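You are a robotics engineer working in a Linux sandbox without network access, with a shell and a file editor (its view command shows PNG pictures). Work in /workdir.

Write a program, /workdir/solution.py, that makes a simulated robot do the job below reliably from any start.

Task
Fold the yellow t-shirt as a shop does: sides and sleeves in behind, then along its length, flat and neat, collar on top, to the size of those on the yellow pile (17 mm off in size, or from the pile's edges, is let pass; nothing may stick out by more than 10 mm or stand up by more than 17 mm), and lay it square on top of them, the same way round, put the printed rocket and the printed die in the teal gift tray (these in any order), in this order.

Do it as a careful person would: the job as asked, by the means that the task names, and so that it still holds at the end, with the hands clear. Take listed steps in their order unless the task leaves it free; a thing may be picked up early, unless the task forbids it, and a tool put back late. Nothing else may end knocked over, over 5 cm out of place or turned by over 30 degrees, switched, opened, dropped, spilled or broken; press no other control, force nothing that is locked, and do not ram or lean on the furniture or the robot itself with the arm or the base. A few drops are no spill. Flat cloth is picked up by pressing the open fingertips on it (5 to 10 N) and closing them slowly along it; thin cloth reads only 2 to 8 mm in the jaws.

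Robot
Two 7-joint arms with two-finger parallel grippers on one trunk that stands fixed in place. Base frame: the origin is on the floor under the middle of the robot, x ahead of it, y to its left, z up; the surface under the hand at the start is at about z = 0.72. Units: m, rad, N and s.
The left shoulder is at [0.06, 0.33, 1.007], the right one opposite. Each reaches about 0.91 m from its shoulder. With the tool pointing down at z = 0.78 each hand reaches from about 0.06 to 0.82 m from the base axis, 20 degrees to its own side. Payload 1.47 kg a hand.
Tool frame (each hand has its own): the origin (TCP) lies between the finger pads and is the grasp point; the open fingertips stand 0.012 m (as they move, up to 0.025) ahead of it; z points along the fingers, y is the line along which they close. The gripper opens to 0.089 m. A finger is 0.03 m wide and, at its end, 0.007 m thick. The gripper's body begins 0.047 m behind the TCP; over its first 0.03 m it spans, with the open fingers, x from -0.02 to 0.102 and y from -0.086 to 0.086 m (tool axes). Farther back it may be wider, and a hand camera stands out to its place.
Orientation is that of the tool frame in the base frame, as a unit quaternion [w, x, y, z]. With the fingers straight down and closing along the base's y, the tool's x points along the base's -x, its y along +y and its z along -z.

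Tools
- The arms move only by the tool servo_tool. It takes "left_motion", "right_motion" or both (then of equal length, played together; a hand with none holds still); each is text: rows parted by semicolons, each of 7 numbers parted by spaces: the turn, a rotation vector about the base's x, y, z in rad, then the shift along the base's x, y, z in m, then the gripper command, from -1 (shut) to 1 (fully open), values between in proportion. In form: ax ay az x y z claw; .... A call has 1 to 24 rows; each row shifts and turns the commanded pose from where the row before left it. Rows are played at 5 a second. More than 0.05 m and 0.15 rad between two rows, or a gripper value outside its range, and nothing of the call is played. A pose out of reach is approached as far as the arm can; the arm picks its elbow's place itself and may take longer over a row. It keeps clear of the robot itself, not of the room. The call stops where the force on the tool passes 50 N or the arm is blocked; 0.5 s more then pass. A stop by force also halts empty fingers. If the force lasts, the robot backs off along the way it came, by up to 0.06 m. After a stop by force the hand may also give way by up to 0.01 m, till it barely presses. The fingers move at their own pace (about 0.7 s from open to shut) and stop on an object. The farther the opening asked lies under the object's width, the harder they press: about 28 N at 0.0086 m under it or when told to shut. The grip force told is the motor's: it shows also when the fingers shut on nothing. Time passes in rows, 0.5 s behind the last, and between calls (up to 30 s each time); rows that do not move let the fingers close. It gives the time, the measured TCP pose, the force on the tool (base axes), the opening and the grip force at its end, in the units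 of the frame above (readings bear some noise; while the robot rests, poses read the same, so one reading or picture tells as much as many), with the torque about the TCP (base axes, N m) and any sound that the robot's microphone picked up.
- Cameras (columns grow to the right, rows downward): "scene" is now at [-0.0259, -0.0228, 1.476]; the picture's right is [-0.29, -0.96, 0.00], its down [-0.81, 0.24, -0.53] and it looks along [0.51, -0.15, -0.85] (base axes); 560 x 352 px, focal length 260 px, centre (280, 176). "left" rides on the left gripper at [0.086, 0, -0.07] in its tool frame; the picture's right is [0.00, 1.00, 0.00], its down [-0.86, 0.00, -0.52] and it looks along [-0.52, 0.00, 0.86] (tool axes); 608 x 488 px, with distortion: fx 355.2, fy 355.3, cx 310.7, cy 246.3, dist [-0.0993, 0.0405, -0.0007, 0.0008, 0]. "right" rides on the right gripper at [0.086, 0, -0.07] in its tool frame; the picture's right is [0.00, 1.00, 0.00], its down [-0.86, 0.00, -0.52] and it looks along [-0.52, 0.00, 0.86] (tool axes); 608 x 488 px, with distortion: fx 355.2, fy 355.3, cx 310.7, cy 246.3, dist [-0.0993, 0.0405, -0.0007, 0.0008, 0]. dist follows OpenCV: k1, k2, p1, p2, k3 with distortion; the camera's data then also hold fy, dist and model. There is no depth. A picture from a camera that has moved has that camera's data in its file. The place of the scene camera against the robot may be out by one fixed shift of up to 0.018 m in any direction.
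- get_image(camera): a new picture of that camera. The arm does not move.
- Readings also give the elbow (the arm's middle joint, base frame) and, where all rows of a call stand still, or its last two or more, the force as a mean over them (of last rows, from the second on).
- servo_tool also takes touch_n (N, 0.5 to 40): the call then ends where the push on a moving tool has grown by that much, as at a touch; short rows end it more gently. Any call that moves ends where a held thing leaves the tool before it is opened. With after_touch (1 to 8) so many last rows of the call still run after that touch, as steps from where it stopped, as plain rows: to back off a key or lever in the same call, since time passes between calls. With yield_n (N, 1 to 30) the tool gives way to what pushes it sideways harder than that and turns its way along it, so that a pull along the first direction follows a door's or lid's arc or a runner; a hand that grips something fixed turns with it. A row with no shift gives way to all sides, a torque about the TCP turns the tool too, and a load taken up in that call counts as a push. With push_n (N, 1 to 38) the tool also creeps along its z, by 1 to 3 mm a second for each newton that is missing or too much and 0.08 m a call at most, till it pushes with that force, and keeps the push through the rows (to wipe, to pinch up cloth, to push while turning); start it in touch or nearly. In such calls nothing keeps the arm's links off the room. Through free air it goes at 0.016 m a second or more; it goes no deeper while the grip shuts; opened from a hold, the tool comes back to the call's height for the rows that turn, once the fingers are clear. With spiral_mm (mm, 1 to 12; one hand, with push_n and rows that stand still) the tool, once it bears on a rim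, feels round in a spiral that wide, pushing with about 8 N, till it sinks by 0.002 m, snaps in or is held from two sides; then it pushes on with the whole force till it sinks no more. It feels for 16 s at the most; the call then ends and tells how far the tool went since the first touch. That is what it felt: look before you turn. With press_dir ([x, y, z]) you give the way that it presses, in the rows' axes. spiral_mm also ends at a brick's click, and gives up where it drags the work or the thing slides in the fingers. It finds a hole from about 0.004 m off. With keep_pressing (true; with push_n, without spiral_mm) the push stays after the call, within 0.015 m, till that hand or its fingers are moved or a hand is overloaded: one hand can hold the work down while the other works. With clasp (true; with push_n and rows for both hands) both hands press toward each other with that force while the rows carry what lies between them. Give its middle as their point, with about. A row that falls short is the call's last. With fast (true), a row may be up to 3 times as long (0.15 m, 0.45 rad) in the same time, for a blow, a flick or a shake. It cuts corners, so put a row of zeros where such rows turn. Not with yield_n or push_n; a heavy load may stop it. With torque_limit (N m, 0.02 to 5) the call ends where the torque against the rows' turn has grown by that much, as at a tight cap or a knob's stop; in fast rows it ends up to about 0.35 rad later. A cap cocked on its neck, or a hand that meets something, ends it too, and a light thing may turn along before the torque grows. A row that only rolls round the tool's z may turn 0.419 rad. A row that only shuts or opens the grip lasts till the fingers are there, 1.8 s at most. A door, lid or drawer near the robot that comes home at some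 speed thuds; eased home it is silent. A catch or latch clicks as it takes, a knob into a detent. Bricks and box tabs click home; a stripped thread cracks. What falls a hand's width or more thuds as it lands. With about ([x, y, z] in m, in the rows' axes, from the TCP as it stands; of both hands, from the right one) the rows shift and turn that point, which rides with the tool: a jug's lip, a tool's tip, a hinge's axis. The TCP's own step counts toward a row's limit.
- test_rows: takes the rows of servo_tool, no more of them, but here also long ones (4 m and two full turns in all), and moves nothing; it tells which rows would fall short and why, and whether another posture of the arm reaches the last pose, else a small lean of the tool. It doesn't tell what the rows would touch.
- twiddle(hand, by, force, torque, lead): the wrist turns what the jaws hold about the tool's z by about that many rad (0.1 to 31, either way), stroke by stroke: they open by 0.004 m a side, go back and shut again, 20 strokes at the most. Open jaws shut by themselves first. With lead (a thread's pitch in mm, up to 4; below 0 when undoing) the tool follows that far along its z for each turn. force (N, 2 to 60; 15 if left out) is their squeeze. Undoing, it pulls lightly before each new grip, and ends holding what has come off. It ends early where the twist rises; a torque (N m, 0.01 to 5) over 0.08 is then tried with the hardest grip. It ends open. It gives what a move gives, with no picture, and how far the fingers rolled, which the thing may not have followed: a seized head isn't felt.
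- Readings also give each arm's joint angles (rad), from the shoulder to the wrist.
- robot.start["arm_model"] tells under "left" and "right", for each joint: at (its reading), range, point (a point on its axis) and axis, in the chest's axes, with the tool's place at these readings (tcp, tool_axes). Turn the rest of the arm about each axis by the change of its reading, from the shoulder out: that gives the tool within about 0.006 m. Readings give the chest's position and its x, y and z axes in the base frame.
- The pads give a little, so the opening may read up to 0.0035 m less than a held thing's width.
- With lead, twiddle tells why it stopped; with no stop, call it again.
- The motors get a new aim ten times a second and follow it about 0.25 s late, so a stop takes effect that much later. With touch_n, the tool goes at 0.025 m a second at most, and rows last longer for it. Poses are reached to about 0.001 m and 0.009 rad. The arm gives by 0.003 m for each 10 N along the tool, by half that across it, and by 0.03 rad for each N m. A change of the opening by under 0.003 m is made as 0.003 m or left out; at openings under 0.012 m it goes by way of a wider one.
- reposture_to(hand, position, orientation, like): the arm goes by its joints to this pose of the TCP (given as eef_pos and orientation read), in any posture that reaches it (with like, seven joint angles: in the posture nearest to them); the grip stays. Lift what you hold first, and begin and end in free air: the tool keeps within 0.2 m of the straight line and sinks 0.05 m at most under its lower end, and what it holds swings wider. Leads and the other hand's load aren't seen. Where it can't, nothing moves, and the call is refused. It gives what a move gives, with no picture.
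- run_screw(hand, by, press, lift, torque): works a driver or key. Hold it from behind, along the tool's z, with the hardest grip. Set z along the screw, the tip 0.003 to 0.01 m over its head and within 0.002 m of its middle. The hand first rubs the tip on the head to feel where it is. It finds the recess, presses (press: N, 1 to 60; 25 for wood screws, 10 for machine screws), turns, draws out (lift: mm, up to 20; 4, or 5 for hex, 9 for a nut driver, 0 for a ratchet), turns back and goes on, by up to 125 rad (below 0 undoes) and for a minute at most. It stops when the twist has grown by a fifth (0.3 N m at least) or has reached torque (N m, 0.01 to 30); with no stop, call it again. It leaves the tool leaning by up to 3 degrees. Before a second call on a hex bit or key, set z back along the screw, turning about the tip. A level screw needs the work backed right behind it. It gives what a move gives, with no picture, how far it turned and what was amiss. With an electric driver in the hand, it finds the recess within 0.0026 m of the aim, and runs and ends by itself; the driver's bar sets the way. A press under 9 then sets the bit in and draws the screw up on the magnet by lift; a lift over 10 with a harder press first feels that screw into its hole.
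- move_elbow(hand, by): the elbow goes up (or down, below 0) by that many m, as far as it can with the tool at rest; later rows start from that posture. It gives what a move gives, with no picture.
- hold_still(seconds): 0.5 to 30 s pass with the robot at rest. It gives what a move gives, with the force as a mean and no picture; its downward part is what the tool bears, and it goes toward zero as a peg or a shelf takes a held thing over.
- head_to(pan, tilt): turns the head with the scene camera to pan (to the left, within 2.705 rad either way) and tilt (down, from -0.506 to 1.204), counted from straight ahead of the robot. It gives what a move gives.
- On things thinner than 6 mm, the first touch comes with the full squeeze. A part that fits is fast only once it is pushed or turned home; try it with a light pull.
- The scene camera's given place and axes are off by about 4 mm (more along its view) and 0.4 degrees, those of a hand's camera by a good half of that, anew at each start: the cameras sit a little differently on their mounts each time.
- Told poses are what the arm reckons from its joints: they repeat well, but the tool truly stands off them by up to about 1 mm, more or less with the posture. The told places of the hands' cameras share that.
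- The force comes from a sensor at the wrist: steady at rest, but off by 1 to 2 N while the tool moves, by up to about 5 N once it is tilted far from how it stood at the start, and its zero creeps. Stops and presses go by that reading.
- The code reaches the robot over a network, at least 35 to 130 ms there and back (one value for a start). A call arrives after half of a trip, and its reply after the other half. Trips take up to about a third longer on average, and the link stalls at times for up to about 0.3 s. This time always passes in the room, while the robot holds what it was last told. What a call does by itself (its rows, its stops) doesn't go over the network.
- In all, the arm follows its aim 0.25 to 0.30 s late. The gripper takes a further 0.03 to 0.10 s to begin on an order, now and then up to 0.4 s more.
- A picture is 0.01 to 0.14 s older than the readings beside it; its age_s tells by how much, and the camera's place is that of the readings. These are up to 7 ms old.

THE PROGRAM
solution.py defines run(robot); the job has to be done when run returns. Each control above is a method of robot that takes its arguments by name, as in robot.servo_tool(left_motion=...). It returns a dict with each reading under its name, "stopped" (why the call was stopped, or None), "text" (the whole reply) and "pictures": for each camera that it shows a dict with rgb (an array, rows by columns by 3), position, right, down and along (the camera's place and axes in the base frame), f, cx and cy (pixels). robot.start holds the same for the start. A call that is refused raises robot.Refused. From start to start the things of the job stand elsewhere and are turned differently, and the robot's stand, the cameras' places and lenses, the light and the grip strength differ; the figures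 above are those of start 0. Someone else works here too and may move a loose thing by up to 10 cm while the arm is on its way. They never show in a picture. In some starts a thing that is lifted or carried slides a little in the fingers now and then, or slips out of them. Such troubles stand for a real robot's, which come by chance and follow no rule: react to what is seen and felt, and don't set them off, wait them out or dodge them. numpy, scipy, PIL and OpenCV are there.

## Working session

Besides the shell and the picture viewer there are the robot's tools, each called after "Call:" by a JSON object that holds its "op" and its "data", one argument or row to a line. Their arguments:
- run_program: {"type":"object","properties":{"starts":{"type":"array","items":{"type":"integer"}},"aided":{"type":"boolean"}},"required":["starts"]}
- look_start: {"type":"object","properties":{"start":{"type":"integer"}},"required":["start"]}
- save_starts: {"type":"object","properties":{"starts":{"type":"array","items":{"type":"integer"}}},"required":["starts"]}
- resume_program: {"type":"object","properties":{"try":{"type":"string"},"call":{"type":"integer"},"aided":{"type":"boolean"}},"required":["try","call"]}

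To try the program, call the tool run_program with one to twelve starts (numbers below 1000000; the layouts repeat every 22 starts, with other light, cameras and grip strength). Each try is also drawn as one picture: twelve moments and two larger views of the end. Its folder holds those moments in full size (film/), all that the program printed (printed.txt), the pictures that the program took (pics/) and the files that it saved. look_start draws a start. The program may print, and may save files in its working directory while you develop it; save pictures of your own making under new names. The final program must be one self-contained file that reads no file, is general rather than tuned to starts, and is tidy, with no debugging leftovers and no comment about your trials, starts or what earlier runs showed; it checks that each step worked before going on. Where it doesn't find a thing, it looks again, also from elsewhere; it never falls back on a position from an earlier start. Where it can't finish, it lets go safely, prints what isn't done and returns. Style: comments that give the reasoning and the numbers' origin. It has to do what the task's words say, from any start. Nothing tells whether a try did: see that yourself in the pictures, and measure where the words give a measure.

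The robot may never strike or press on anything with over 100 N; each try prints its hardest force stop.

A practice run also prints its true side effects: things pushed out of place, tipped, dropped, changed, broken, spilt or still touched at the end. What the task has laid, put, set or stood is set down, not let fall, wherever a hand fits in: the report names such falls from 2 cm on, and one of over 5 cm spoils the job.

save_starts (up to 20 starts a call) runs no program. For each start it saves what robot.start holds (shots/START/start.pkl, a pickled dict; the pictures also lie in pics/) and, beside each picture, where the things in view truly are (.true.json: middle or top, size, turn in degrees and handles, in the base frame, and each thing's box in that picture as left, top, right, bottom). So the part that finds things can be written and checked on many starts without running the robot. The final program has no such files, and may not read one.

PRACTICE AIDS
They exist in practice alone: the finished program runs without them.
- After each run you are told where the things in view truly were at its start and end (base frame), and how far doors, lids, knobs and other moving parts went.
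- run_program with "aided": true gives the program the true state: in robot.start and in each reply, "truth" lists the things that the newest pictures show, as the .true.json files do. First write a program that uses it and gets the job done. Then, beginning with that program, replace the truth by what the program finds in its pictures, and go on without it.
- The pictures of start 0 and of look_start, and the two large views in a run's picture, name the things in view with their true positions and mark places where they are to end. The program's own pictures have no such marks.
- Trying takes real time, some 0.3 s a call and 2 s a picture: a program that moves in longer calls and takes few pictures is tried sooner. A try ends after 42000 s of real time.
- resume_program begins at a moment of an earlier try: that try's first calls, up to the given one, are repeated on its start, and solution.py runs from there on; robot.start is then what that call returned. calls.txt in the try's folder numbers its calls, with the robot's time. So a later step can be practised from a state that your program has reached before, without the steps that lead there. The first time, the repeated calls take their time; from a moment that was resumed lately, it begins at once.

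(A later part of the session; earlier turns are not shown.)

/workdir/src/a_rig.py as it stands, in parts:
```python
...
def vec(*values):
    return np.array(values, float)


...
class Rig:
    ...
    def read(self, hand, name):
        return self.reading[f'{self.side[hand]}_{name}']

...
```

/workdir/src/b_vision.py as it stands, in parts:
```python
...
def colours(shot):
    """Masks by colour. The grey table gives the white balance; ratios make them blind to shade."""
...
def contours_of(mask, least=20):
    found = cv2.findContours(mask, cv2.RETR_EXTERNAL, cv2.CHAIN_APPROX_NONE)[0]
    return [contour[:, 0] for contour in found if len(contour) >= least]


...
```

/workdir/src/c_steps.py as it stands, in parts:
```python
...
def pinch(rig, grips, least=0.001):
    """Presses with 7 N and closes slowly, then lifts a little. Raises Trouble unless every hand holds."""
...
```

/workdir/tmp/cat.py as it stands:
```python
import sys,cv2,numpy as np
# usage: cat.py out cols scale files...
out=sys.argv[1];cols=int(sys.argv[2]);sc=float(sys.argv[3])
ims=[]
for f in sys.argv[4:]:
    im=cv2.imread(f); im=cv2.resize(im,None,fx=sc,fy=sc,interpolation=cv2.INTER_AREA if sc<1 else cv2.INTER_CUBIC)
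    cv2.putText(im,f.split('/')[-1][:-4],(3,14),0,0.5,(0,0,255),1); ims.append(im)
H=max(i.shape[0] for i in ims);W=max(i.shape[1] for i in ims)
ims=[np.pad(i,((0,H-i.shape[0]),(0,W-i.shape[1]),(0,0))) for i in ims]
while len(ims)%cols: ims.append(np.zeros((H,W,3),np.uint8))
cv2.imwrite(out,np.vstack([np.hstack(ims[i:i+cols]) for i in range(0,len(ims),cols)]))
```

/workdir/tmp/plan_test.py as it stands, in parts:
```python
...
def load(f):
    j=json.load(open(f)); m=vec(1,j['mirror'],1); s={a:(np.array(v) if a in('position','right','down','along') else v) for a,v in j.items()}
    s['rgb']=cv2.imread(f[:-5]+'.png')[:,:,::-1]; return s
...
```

```bash
cd /workdir && python3 - <<'EOF'
import re
for s in (33,18,22,51,19,58,2,26,17):
    L=open(f'runs/013_start{s}/log.txt').read().split('\n'); out=[]
    for i,l in enumerate(L):
        m=re.match(r'\s*([\d.]+)\s+(\d+) (\S+) n=(\d+)',l)
        if m and 'fold_in_length' in m.group(3) and m.group(3).split('.')[-1] in ('travel','hover','carry'):
            for k in L[i+1:i+3]:
                mm=re.match(r'\s+o \[(.*?)\] .* q=(.*)',k)
                if mm:
                    v=[float(x) for x in mm.group(1).split()]
                    out.append('%s (%.2f %.2f %.2f y%.1f) %s'%(m.group(3).split('.')[-1][:3],v[0],v[1],v[2],v[3],mm.group(2).strip()))
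    print(s); print('   '+'\n   '.join(out[:6]))
EOF
python3 - <<'EOF'
import pickle
d=pickle.load(open('/workdir/shots/0/start.pkl','rb'))
for side in ('left','right'):
    m=d['arm_model'][side]; print(side, type(m), m if not isinstance(m,dict) else {k:(v if k!='joints' else '') for k,v in m.items()})
    for j in (m['joints'] if isinstance(m,dict) and 'joints' in m else []): print('  ',j)
EOF
```

```text
33
   tra (0.38 -0.26 0.30 y-3.0) -0.9 -1.3 0.7 2.5 0.9 1.5 -0.7
   tra (0.32 -0.16 0.15 y-0.1) 2.9 0.8 -2.1 2.7 0.5 1.0 -2.8
   tra (0.31 -0.15 0.14 y0.2) 2.9 0.7 -2.1 2.7 0.5 1.0 -3.0
   hov (0.32 -0.05 0.06 y0.2) 2.4 0.5 -1.4 2.5 0.5 0.7 -2.7
   car (0.29 0.07 0.17 y0.2) 2.7 0.4 -1.7 2.2 0.4 0.9 -2.5
   car (0.34 -0.17 0.11 y0.2) 3.1 0.5 -2.4 2.8 0.4 0.7 -3.1
18
   tra (0.42 -0.22 0.30 y-2.9) -0.2 -0.7 0.4 2.5 0.4 1.0 -0.2
   tra (0.34 -0.12 0.15 y0.0) 0.5 -0.3 0.3 2.6 -0.2 0.8 -2.3
   tra (0.34 -0.11 0.14 y0.3) 0.5 -0.3 0.3 2.6 -0.2 0.8 -2.5
   hov (0.34 -0.01 0.06 y0.3) 0.6 0.2 0.4 2.4 -0.4 0.7 -2.1
   car (0.31 0.10 0.17 y0.3) 0.6 0.1 0.6 2.1 -0.2 0.9 -2.2
   car (0.37 -0.13 0.11 y0.3) 0.4 -0.2 0.2 2.6 0.0 0.6 -2.8
22
   tra (0.38 -0.23 0.30 y-3.1) 0.3 -0.8 0.1 2.6 -0.0 1.0 0.3
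   tra (0.34 -0.13 0.15 y-0.2) 1.0 -0.3 -0.2 2.6 -0.4 0.9 -2.0
   tra (0.34 -0.12 0.14 y0.1) 1.0 -0.3 -0.2 2.6 -0.3 0.9 -2.2
   hov (0.33 -0.02 0.06 y0.1) 1.1 0.2 -0.1 2.4 -0.3 0.7 -2.1
   car (0.33 0.10 0.17 y0.1) 1.1 0.1 -0.1 2.1 -0.2 0.9 -2.1
   car (0.35 -0.14 0.11 y0.1) 0.9 -0.3 -0.3 2.7 -0.3 0.6 -2.4
51
   tra (0.37 -0.29 0.30 y-3.1) -0.0 -0.9 0.1 2.6 0.1 1.1 -0.0
   tra (0.33 -0.18 0.15 y-0.2) 0.8 -0.5 -0.1 2.7 -0.3 0.9 -2.1
   tra (0.33 -0.17 0.14 y0.1) 0.8 -0.4 -0.1 2.7 -0.3 0.9 -2.3
   hov (0.33 -0.07 0.06 y0.1) 0.9 0.0 -0.0 2.5 -0.3 0.7 -2.1
   car (0.32 0.05 0.17 y0.1) 0.9 -0.0 0.1 2.3 -0.2 0.8 -2.1
   car (0.34 -0.19 0.11 y0.1) 0.7 -0.4 -0.2 2.8 -0.2 0.7 -2.6
19
   tra (0.39 -0.20 0.30 y-3.1) 0.4 -0.7 0.0 2.5 -0.1 1.0 0.4
   tra (0.35 -0.09 0.15 y-0.2) 1.0 -0.2 -0.2 2.5 -0.3 0.9 -2.0
   tra (0.35 -0.08 0.14 y0.1) 1.0 -0.1 -0.2 2.4 -0.3 0.9 -2.2
   hov (0.35 0.02 0.06 y0.1) 1.1 0.3 -0.2 2.2 -0.2 0.8 -2.1
   car (0.34 0.14 0.17 y0.1) 1.1 0.2 -0.0 1.9 -0.2 0.9 -2.0
   car (0.36 -0.10 0.11 y0.1) 0.9 -0.2 -0.3 2.6 -0.2 0.6 -2.4
58
   tra (0.40 -0.20 0.30 y-3.0) -0.5 -0.9 0.7 2.5 0.6 1.1 -0.2
   tra (0.36 -0.09 0.15 y-0.1) -0.0 -0.2 0.8 2.5 -0.1 0.9 -2.2
   tra (0.35 -0.08 0.14 y0.1) 0.0 -0.2 0.8 2.4 -0.1 0.9 -2.4
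   hov (0.35 0.02 0.06 y0.1) 0.2 0.4 0.8 2.2 -0.6 0.9 -1.8
   car (0.34 0.14 0.17 y0.1) 0.2 0.4 0.9 1.9 -0.5 1.0 -1.8
   car (0.37 -0.10 0.11 y0.1) -0.1 -0.2 0.8 2.6 0.2 0.6 -2.7
2
   tra (0.34 -0.19 0.30 y-2.9) -0.3 -1.1 0.5 2.6 0.6 1.3 -0.3
   tra (0.27 -0.12 0.15 y0.0) 0.4 -0.6 0.6 2.7 0.1 0.9 -2.3
   tra (0.26 -0.11 0.14 y0.3) 0.5 -0.5 0.5 2.7 0.0 0.9 -2.5
   hov (0.26 -0.01 0.06 y0.3) 0.4 0.1 0.7 2.5 -0.4 0.7 -2.0
   car (0.23 0.10 0.17 y0.3) 0.3 -0.0 0.9 2.2 -0.1 0.8 -2.1
   car (0.30 -0.13 0.11 y0.3) 0.3 -0.5 0.4 2.8 0.2 0.7 -2.9
26
   tra (0.34 -0.31 0.30 y-2.9) -0.5 -1.1 0.3 2.7 0.5 1.3 -0.6
   tra (0.27 -0.24 0.15 y0.0) 0.4 -0.8 0.2 2.9 -0.1 1.1 -2.6
   tra (0.26 -0.23 0.14 y0.3) 0.5 -0.7 0.2 2.9 -0.1 1.1 -2.7
   hov (0.26 -0.13 0.06 y0.3) 0.5 -0.3 0.5 2.9 -0.2 0.6 -2.3
   car (0.23 -0.02 0.17 y0.3) 0.7 -0.5 0.4 2.6 0.1 0.8 -2.4
   car (0.29 -0.26 0.11 y0.3) 0.6 -0.6 -0.3 2.9 -0.2 0.9 -3.0
17
   tra (0.34 -0.30 0.30 y-2.9) -0.6 -1.1 0.4 2.7 0.5 1.3 -0.7
   tra (0.27 -0.23 0.15 y0.0) 0.3 -0.8 0.3 2.9 0.0 1.1 -2.6
   tra (0.26 -0.23 0.14 y0.3) 0.4 -0.8 0.3 2.9 -0.0 1.0 -2.8
   hov (0.27 -0.13 0.06 y0.3) 0.3 -0.3 0.6 2.9 -0.1 0.6 -2.4
   car (0.24 -0.02 0.17 y0.3) 0.5 -0.5 0.6 2.6 0.2 0.8 -2.4
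   car (0.30 -0.25 0.11 y0.3) 0.5 -0.6 -0.2 2.9 -0.2 0.9 -2.9
left <class 'dict'> {'at': [0.70162, -0.16092, -0.2166, 2.09789, -0.03613, 1.20096, -2.63929], 'range': [[-3.05433, 3.05433], [-2.02458, 2.05949], [-3.05433, 3.05433], [-0.05236, 3.15905], [-3.05433, 3.05433], [-1.65806, 3.10669], [-3.05433, 3.05433]], 'point': [[0.06, 0.33, 0.0], [0.06, 0.33, 0.0], [0.0241, 0.3603, 0.2892], [0.0701, 0.3363, 0.2974], [0.3761, 0.1719, 0.2459], [0.3761, 0.1719, 0.2459], [0.4428, 0.1354, 0.1489]], 'axis': [[0.0, 0.0, -1.0], [0.6454, 0.7638, 0.0], [0.1224, -0.1034, -0.9871], [0.4683, 0.8829, -0.0344], [-0.8179, 0.4479, 0.3612], [0.48, 0.8772, -0.0007], [0.0002, 0.0007, 1.0]], 'slides': [False, False, False, False, False, False, False], 'tcp': [0.4427, 0.1353, -0.0009], 'tool_axes': [[-1.0, -0.0015, 0.0002], [-0.0015, 1.0, -0.0007], [-0.0002, -0.0007, -1.0]]}
right <class 'dict'> {'at': [1.49034, -0.39706, -0.8765, 1.98549, -0.30665, 1.42593, -2.44137], 'range': [[-3.05433, 3.05433], [-2.02458, 2.05949], [-3.05433, 3.05433], [-0.05236, 3.15905], [-3.05433, 3.05433], [-1.65806, 3.10669], [-3.05433, 3.05433]], 'point': [[0.06, -0.33, 0.0], [0.06, -0.33, 0.0], [0.0509, -0.4429, 0.2702], [0.0936, -0.4153, 0.2832], [0.3761, -0.208, 0.3066], [0.3761, -0.208, 0.3066], [0.4343, -0.1593, 0.2096]], 'axis': [[0.0, 0.0, 1.0], [-0.9968, 0.0805, 0.0], [-0.0311, -0.3854, 0.9222], [-0.5808, 0.7579, 0.2972], [0.7571, 0.637, -0.1451], [-0.644, 0.765, -0.0016], [0.0004, -0.0018, -1.0]], 'slides': [False, False, False, False, False, False, False], 'tcp': [0.4343, -0.1595, 0.0598], 'tool_axes': [[-1.0, 0.0004, -0.0004], [0.0004, 1.0, -0.0018], [0.0004, -0.0018, -1.0]]}
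```

```bash
cd /workdir && grep -H "REPOSTURE" runs/013_start*/log.txt | sed 's/runs.013_start//; s/shirt_onto_pile.//; s/.log.txt//' | cut -c1-250 | head -20; python3 - <<'EOF'
import re,glob,numpy as np
rows=[]
for f in glob.glob('/workdir/runs/013_start*/log.txt'):
    L=open(f).read().split('\n'); w=''
    for l in L:
        m=re.match(r'\s*([\d.]+)\s+(\d+) (\S+) n=',l)
        if m: w=m.group(3)
        mm=re.match(r'\s+([io]) \[(.*?)\] .* q=(.*)',l)
        if mm:
            v=[float(x) for x in mm.group(2).split()]; q=[float(x) for x in mm.group(3).split()]
            sy=0.33 if mm.group(1)=='i' else -0.33
            az=np.arctan2(v[1]-sy,v[0]-0.06)*(-1 if mm.group(1)=='i' else 1)
            rows.append((mm.group(1),q[0]-az,q[1],q[2],w.split('.')[-3:] ,f[-14:-8]))
for h in 'io':
    d=np.array([r[1] for r in rows if r[0]==h]); print(h,np.percentile(d,[0,1,5,25,50,75,95,99,100]).round(2))
    d=np.array([r[3] for r in rows if r[0]==h]); print('  q3',np.percentile(d,[0,1,5,25,50,75,95,99,100]).round(2))
EOF
```

```text
17:350.9 REPOSTURE fill_tray.find.look.look.untwist.reposture_to right [-1.96   0.176  2.517  2.702 -0.428  0.143  0.316] -> [-1.885, 0.405, 2.487, 2.613, -0.517, 0.447, 0.37] None
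17:379.9 REPOSTURE fill_tray.find.look.look.untwist.reposture_to right [ 1.079  0.731 -0.718  1.637  0.796  0.569 -0.483] -> [1.096, 0.623, -0.763, 1.595, 0.642, 0.688, -0.374] None
17:389.6 REPOSTURE fill_tray.find.look.look.untwist.reposture_to right [-1.819  0.265  2.393  2.74  -0.681  0.187  0.504] -> [-1.738, 0.531, 2.4, 2.655, -0.703, 0.527, 0.51] None
18:110.2 REPOSTURE onto_pile.see_package.look.untwist.reposture_to left [-2.107  0.41   2.212  2.279 -0.365  1.138  0.311] -> [-2.033, 0.452, 2.159, 2.276, -0.415, 1.157, 0.356] None
18:236.3 REPOSTURE onto_pile.see_pile.look.untwist.reposture_to left [ 2.121  0.393 -2.224  2.276  0.347  1.138 -0.291] -> [2.039, 0.44, -2.159, 2.274, 0.401, 1.157, -0.337] None
19:239.9 REPOSTURE onto_pile.slide_pile.see_pile.look.untwist.reposture_to right [ 1.093  0.305 -1.753  2.149  0.52   0.648 -0.361] -> [1.082, 0.311, -1.744, 2.143, 0.524, 0.653, -0.365] None
22:262.2 REPOSTURE onto_pile.slide_pile.see_pile.look.untwist.reposture_to right [ 1.617  0.641 -2.344  2.496  0.733  0.764 -0.536] -> [1.578, 0.665, -2.314, 2.489, 0.771, 0.791, -0.562] None
25:109.6 REPOSTURE onto_pile.see_package.look.untwist.reposture_to right [-2.184  0.37   2.268  2.285 -0.309  1.121  0.25 ] -> [-2.101, 0.412, 2.199, 2.285, -0.358, 1.133, 0.29] None
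33: 83.9 REPOSTURE fold_in_length.look.untwist.reposture_to right [ 2.233  1.258 -2.482  2.545  0.866  1.484 -0.714] -> [2.215, 1.267, -2.48, 2.539, 0.874, 1.499, -0.723] None
53:313.0 REPOSTURE onto_pile.slide_pile.see_pile.look.untwist.reposture_to left [ 2.055  0.216 -2.676  2.32   0.162  0.571 -0.11 ] -> [1.93, 0.232, -2.555, 2.318, 0.213, 0.579, -0.148] None
60: 80.3 REPOSTURE fold_in_length.look.untwist.reposture_to right [-2.163  0.38   2.247  2.283 -0.316  1.126  0.267] -> [-2.075, 0.419, 2.176, 2.276, -0.367, 1.147, 0.312] None
i [-2.88 -2.74 -2.   -0.37 -0.09  0.11  0.51  0.9   2.  ]
  q3 [-2.1 -0.8 -0.5 -0.1  0.1  0.4  2.   2.5  2.5]
o [-2.85 -2.41 -0.91 -0.2   0.02  0.33  1.13  2.48  2.81]
  q3 [-2.6  -2.4  -1.3  -0.4   0.    0.3   1.    2.43  2.7 ]
```

```bash
cd /workdir && cat > tmp/m.py <<'EOF'
import sys,json,cv2,numpy as np
exec(open('/workdir/src/a_rig.py').read()+open('/workdir/src/b_vision.py').read())
def load(f):
    d=json.load(open(f[:-4]+'.json')); m=vec(1,d['mirror'],1)
    shot={a:(np.array(v)*m if a in('position','right','down','along') else v) for a,v in d.items()}
    shot['rgb']=cv2.imread(f)[:,:,::-1].copy(); return shot
if __name__=='__main__':
    T=[]
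    for f in sys.argv[2:]:
        s=load(f); im=s['rgb'][:,:,::-1].copy()
        for c in contours_of(colours(s)['yellow']): cv2.polylines(im,[c],True,(255,0,0),1)
        T.append(im)
    cv2.imwrite(sys.argv[1],np.hstack(T))
EOF
python3 tmp/m.py tmp/a.png runs/013_start19/p2[45]*.png
```

```text
(no output)
```

View /workdir/tmp/a.png

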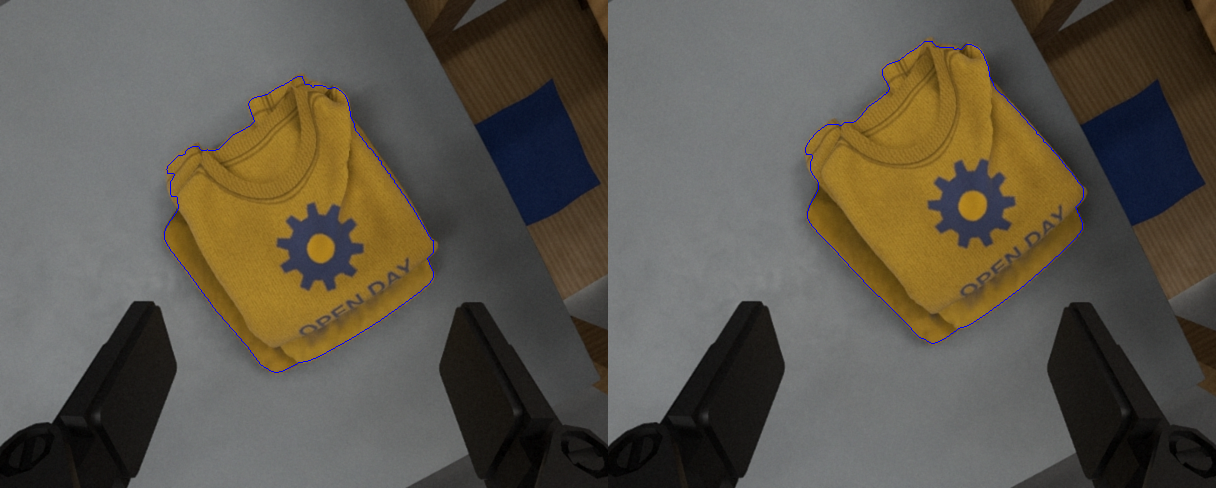

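```bash
cd /workdir && awk '/PUSHES 0.272/{p=1} p{print} /PUSHES 0.538/{exit}' runs/013_start19/log.txt | grep -v "^      i\|^PIC" | sed 's/shirt_onto_pile.onto_pile.//' | cut -c1-150
```

```text
PUSHES 0.272 [(1, 0.3, -1), (2, 0.004, 0), (3, 0.33, -1)]
258.1 4520 slide_pile.travel n=8
      o [ 0.667 -0.792  0.13  -4.569  0.069 -0.444] F=[-0.5, 0.4, -0.3] o=0.0887 q=-0.0 1.2 -1.1 1.0 0.8 1.0 0.6
263.9 4559 slide_pile n=5
      o [ 0.668 -0.79  -0.001 -4.566  0.061 -0.445] F=[-0.3, 0.3, -0.1] o=0.0887 q=-0.1 1.4 -1.0 1.0 0.8 0.8 0.6
268.4 4688 slide_pile n=19
      o [ 0.62  -0.464  0.    -4.572 -0.015  0.077] F=[-0.5, -0.1, 0.0] o=0.0887 q=0.4 0.9 -0.9 1.7 0.9 1.0 0.6
269.9 4692 slide_pile.rise n=4
      o [ 0.62  -0.464  0.15  -4.572 -0.014  0.078] F=[-0.2, 0.1, 0.0] o=0.0887 q=0.5 0.7 -1.1 1.6 0.7 1.3 0.7
272.9 4702 slide_pile.see_pile.look.travel n=12
      o [ 0.567 -0.342  0.258 -3.166  0.454 -0.016] F=[0.0, -0.2, -0.3] o=0.0887 q=2.1 0.4 -2.1 2.3 0.6 0.7 -0.4
PILE [ 0.608 -0.34 ] 4.911091327667236 0.23759868411802404 0.1885925830898305 print -0.0273626162255848 -0.00330784345361226
   off [0.005 0.003] -2.761189713708685
PUSHES 0.037 [(3, 0.333, 2)]
277.3 4714 slide_pile.travel n=14
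      o [ 0.596 -0.211  0.129 -1.487  0.012 -0.147] F=[-0.1, 0.1, -0.2] o=0.0887 q=1.0 0.5 -0.8 1.8 0.3 1.0 -1.6
283.1 4727 slide_pile n=5
      o [ 0.597 -0.211 -0.    -1.486  0.011 -0.157] F=[0.0, 0.1, 0.1] o=0.0887 q=0.9 0.8 -0.7 1.9 0.4 0.7 -1.6
288.4 4860 slide_pile n=23
      o [ 0.629 -0.557  0.008 -1.456  0.031 -0.164] F=[1.7, -5.9, 9.3] o=0.0908 q=0.2 0.8 -0.6 1.7 0.5 0.7 -2.3
289.4 4893 slide_pile n=2
      o [ 0.628 -0.55   0.008 -1.454  0.019 -0.151] F=[0.7, -5.3, 12.7] o=0.0915 q=0.2 0.8 -0.6 1.7 0.5 0.7 -2.3
290.9 4934 slide_pile.rise n=4
      o [ 0.626 -0.541  0.147 -1.443  0.005 -0.14 ] F=[-0.2, -0.1, -0.2] o=0.0887 q=0.3 0.6 -0.8 1.6 0.3 1.0 -2.2
291.7 4936 slide_pile.rise n=1
      o [ 0.628 -0.549  0.15  -1.452  0.019 -0.151] F=[0.1, -0.2, -0.3] o=0.0887 q=0.3 0.6 -0.8 1.6 0.3 1.0 -2.2
296.0 4948 slide_pile.see_pile.look.travel n=18
      o [ 0.611 -0.652  0.258 -3.671  0.39  -0.227] F=[-0.2, 0.1, 0.0] o=0.0887 q=0.5 0.6 -1.3 1.8 0.8 0.8 -0.5
PILE [ 0.639 -0.648] 2.12349796295166 0.2363369824816357 0.21241411181731495 print -0.027829210716121967 -0.013623938051040773
   off [-0.003  0.023] -4.707436238356112
PUSHES 0.021 [(3, 0.023, 5)]
299.1 4957 slide_pile.travel n=10
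      o [ 0.634 -0.518  0.129 -4.676  0.004 -0.149] F=[-0.3, 0.1, -0.1] o=0.0887 q=0.6 1.0 -1.3 1.6 0.9 1.2 0.8
304.9 4977 slide_pile n=5
      o [ 0.636 -0.519  0.003 -4.673  0.013 -0.151] F=[-0.1, 0.4, 3.2] o=0.0891 q=0.6 1.1 -1.1 1.6 1.0 1.0 0.7
307.5 5028 slide_pile n=9
      o [ 0.627 -0.549 -0.    -4.593  0.02  -0.152] F=[-0.2, 0.0, 0.0] o=0.0887 q=0.5 1.1 -1.1 1.6 1.0 1.0 0.6
308.9 5040 slide_pile.rise n=4
      o [ 0.627 -0.55   0.151 -4.593  0.02  -0.152] F=[0.3, 0.1, -0.3] o=0.0887 q=0.6 0.9 -1.3 1.6 0.8 1.2 0.6
311.2 5046 slide_pile.see_pile.look.travel n=8
      o [ 0.61  -0.652  0.258 -3.671  0.386 -0.232] F=[-0.2, 0.0, 0.1] o=0.0887 q=0.5 0.6 -1.3 1.8 0.8 0.8 -0.5
312.4 5050 slide_pile.see_pile.look.travel n=2
      o [ 0.617 -0.681  0.258 -3.703  0.382 -0.232] F=[0.1, 0.5, -0.4] o=0.0887 q=0.4 0.6 -1.2 1.7 0.8 0.9 -0.5
PILE [ 0.648 -0.702] 11.66770648956299 0.23491792888231006 0.21605730971304027 print -0.02664301189622768 -0.010093518149025775
   off [ 0.007 -0.031] 4.834673804591186
PUSHES 0.538 [(1, 0.12, -3), (3, 0.088, -2)]
```

```bash
cd /workdir
python3 - <<'EOF'
import json,glob
for s in (22,19,26,17,25):
    print(s,[l.strip()[:60] for l in open(f'/workdir/runs/013_start{s}/log.txt') if l.startswith('MISSED')])
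    last={}
    for f in sorted(glob.glob(f'/workdir/runs/013_start{s}/p*.json')):
        for t in json.load(open(f))['truth'] or []:
            if t['name'].startswith('printed') or (t['name'].startswith('teal') and 'centre' in t):
                c=t.get('centre')
                if t['name'] in last and max(abs(a-b) for a,b in zip(c,last[t['name']]))>0.003: print('    ',f.split('/')[-1][:28],t['name'],last[t['name']],c)
                last[t['name']]=c
EOF
```

```text
22 ['MISSED the rocket is not in the fingers']
     p34_fill_tray-find.json printed rocket [0.399, 0.188, 0.751] [0.419, 0.176, 0.751]
     p38_fill_tray-find.json printed rocket [0.419, 0.176, 0.751] [0.571, 0.104, 0.755]
     p42_fill_tray-find.json printed die [0.361, 0.057, 0.734] [0.504, 0.117, 0.738]
19 ['MISSED the rocket is not in the fingers']
     p34_fill_tray-find.json printed rocket [0.404, 0.224, 0.751] [0.401, 0.233, 0.751]
     p38_fill_tray-find.json printed rocket [0.401, 0.233, 0.751] [0.729, 0.093, 0.755]
     p42_fill_tray-find.json printed die [0.571, 0.123, 0.734] [0.678, 0.127, 0.738]
26 []
     p33_fill_tray-find.json printed rocket [0.648, -0.04, 0.751] [0.535, -0.146, 0.755]
     p37_fill_tray-find.json printed die [0.669, 0.046, 0.734] [0.523, -0.088, 0.738]
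17 []
     p31_fill_tray-find.json printed rocket [0.67, -0.054, 0.751] [0.415, -0.038, 0.755]
     p35_fill_tray-find.json printed die [0.714, 0.015, 0.734] [0.478, -0.049, 0.738]
25 []
     p28_fill_tray-find.json printed rocket [0.793, -0.246, 0.751] [0.595, -0.325, 0.755]
     p32_fill_tray-find.json printed die [0.727, -0.092, 0.734] [0.572, -0.266, 0.738]
```

```bash
cd /workdir && for s in 22 19; do awk '/PIC p33/{p=1} p{print} /MISSED/{if(p)exit}' runs/013_start$s/log.txt | cut -c1-330; done; python3 tmp/cat.py tmp/a.png 4 0.6 runs/013_start22/p3[137]*.png runs/013_start19/p33*.png
```

```text
PIC p33_fill_tray-put_in_tray ('yellow t', [0.531, -0.608, 0.767], None, 0.816) ('folded y', [0.466, -0.63, 0.751], -90.0, None) ('folded y', [0.474, -0.625, 0.73], -92.0, None)
384.9 5447 fill_tray.put_in_tray n=4
      i [ 0.396  0.193  0.021  2.616 -0.004  0.007] F=[-0.1, -0.1, 0.1] o=0.0595 q=0.3 0.1 0.1 2.6 -0.0 0.4 -0.1
386.1 5450 fill_tray.put_in_tray n=1
      i [ 0.396  0.193  0.021  2.616 -0.004  0.007] F=[-0.1, -0.4, 0.2] o=0.0355 q=0.3 0.1 0.1 2.6 -0.0 0.4 -0.1
388.0 5455 fill_tray.put_in_tray n=4
      i [ 0.396  0.193  0.021  2.616 -0.004  0.007] F=[-0.3, -0.3, 0.1] o=0.0281 q=0.3 0.1 0.1 2.6 -0.0 0.4 -0.1
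389.0 5458 fill_tray.put_in_tray n=2
      i [ 0.396  0.193  0.066  2.616 -0.004  0.007] F=[0.3, 0.1, -0.4] o=0.0281 q=0.3 -0.1 0.1 2.6 0.0 0.6 -0.1
390.2 5463 fill_tray.put_in_tray n=7
      i [ 0.488  0.147  0.066  2.812 -0.013  0.008] F=[-0.1, 0.3, 0.4] o=0.0 q=0.3 0.2 0.1 2.2 -0.1 0.7 0.1 
   TEXT ['stopped in row 4 (left hand): the held thing left the tool; the commanded pose is now the measured one']
391.7 5467 fill_tray.put_in_tray n=4
      i [ 0.567  0.107  0.067  2.981 -0.004 -0.002] F=[0.0, 0.4, 0.1] o=0.0 q=0.3 0.5 0.1 1.9 -0.1 0.8 0.3
392.5 5468 fill_tray.put_in_tray n=1
      i [ 0.566  0.107  0.098  2.981  0.004 -0.   ] F=[-0.2, 0.0, 0.0] o=0.0496 q=0.3 0.4 0.1 1.9 -0.1 0.9 0.3
MISSED the rocket is not in the fingers
PIC p33_fill_tray-put_in_tray ('yellow t', [0.644, -0.671, 0.774], None, 0.8) ('folded y', [0.627, -0.667, 0.751], -84.0, None) ('folded y', [0.636, -0.66, 0.73], -83.0, None)
374.5 5399 fill_tray.put_in_tray n=4
      i [ 0.41   0.227  0.021  2.618 -0.005  0.005] F=[-0.1, 0.0, 0.1] o=0.0598 q=0.3 0.1 -0.0 2.6 0.0 0.4 -0.2
375.5 5402 fill_tray.put_in_tray n=1
      i [ 0.41   0.227  0.021  2.618 -0.005  0.005] F=[0.3, 0.0, 0.1] o=0.036 q=0.3 0.1 -0.0 2.6 0.0 0.4 -0.2
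381.9 5420 fill_tray.put_in_tray n=4
      i [ 0.411  0.227  0.022  2.618 -0.005  0.005] F=[0.1, -0.3, 0.3] o=0.0279 q=0.3 0.1 -0.0 2.6 0.0 0.4 -0.2
383.1 5424 fill_tray.put_in_tray n=2
      i [ 0.411  0.227  0.067  2.618 -0.003  0.005] F=[-0.1, -0.3, 0.0] o=0.0 q=0.3 -0.0 -0.0 2.6 -0.0 0.6 -0.2 
   TEXT ['stopped in row 2 (left hand): the held thing left the tool; the commanded pose is now the measured one']
384.8 5427 fill_tray.put_in_tray n=1
      i [ 0.409  0.228  0.067  2.618 -0.003  0.005] F=[-0.1, -0.1, 0.0] o=0.0 q=0.3 -0.1 -0.0 2.6 -0.0 0.6 -0.2
386.1 5430 fill_tray.put_in_tray n=1
      i [ 0.409  0.227  0.097  2.618 -0.003 -0.003] F=[-0.2, -0.2, 0.1] o=0.05 q=0.3 -0.1 -0.0 2.6 -0.0 0.7 -0.2
MISSED the rocket is not in the fingers
```

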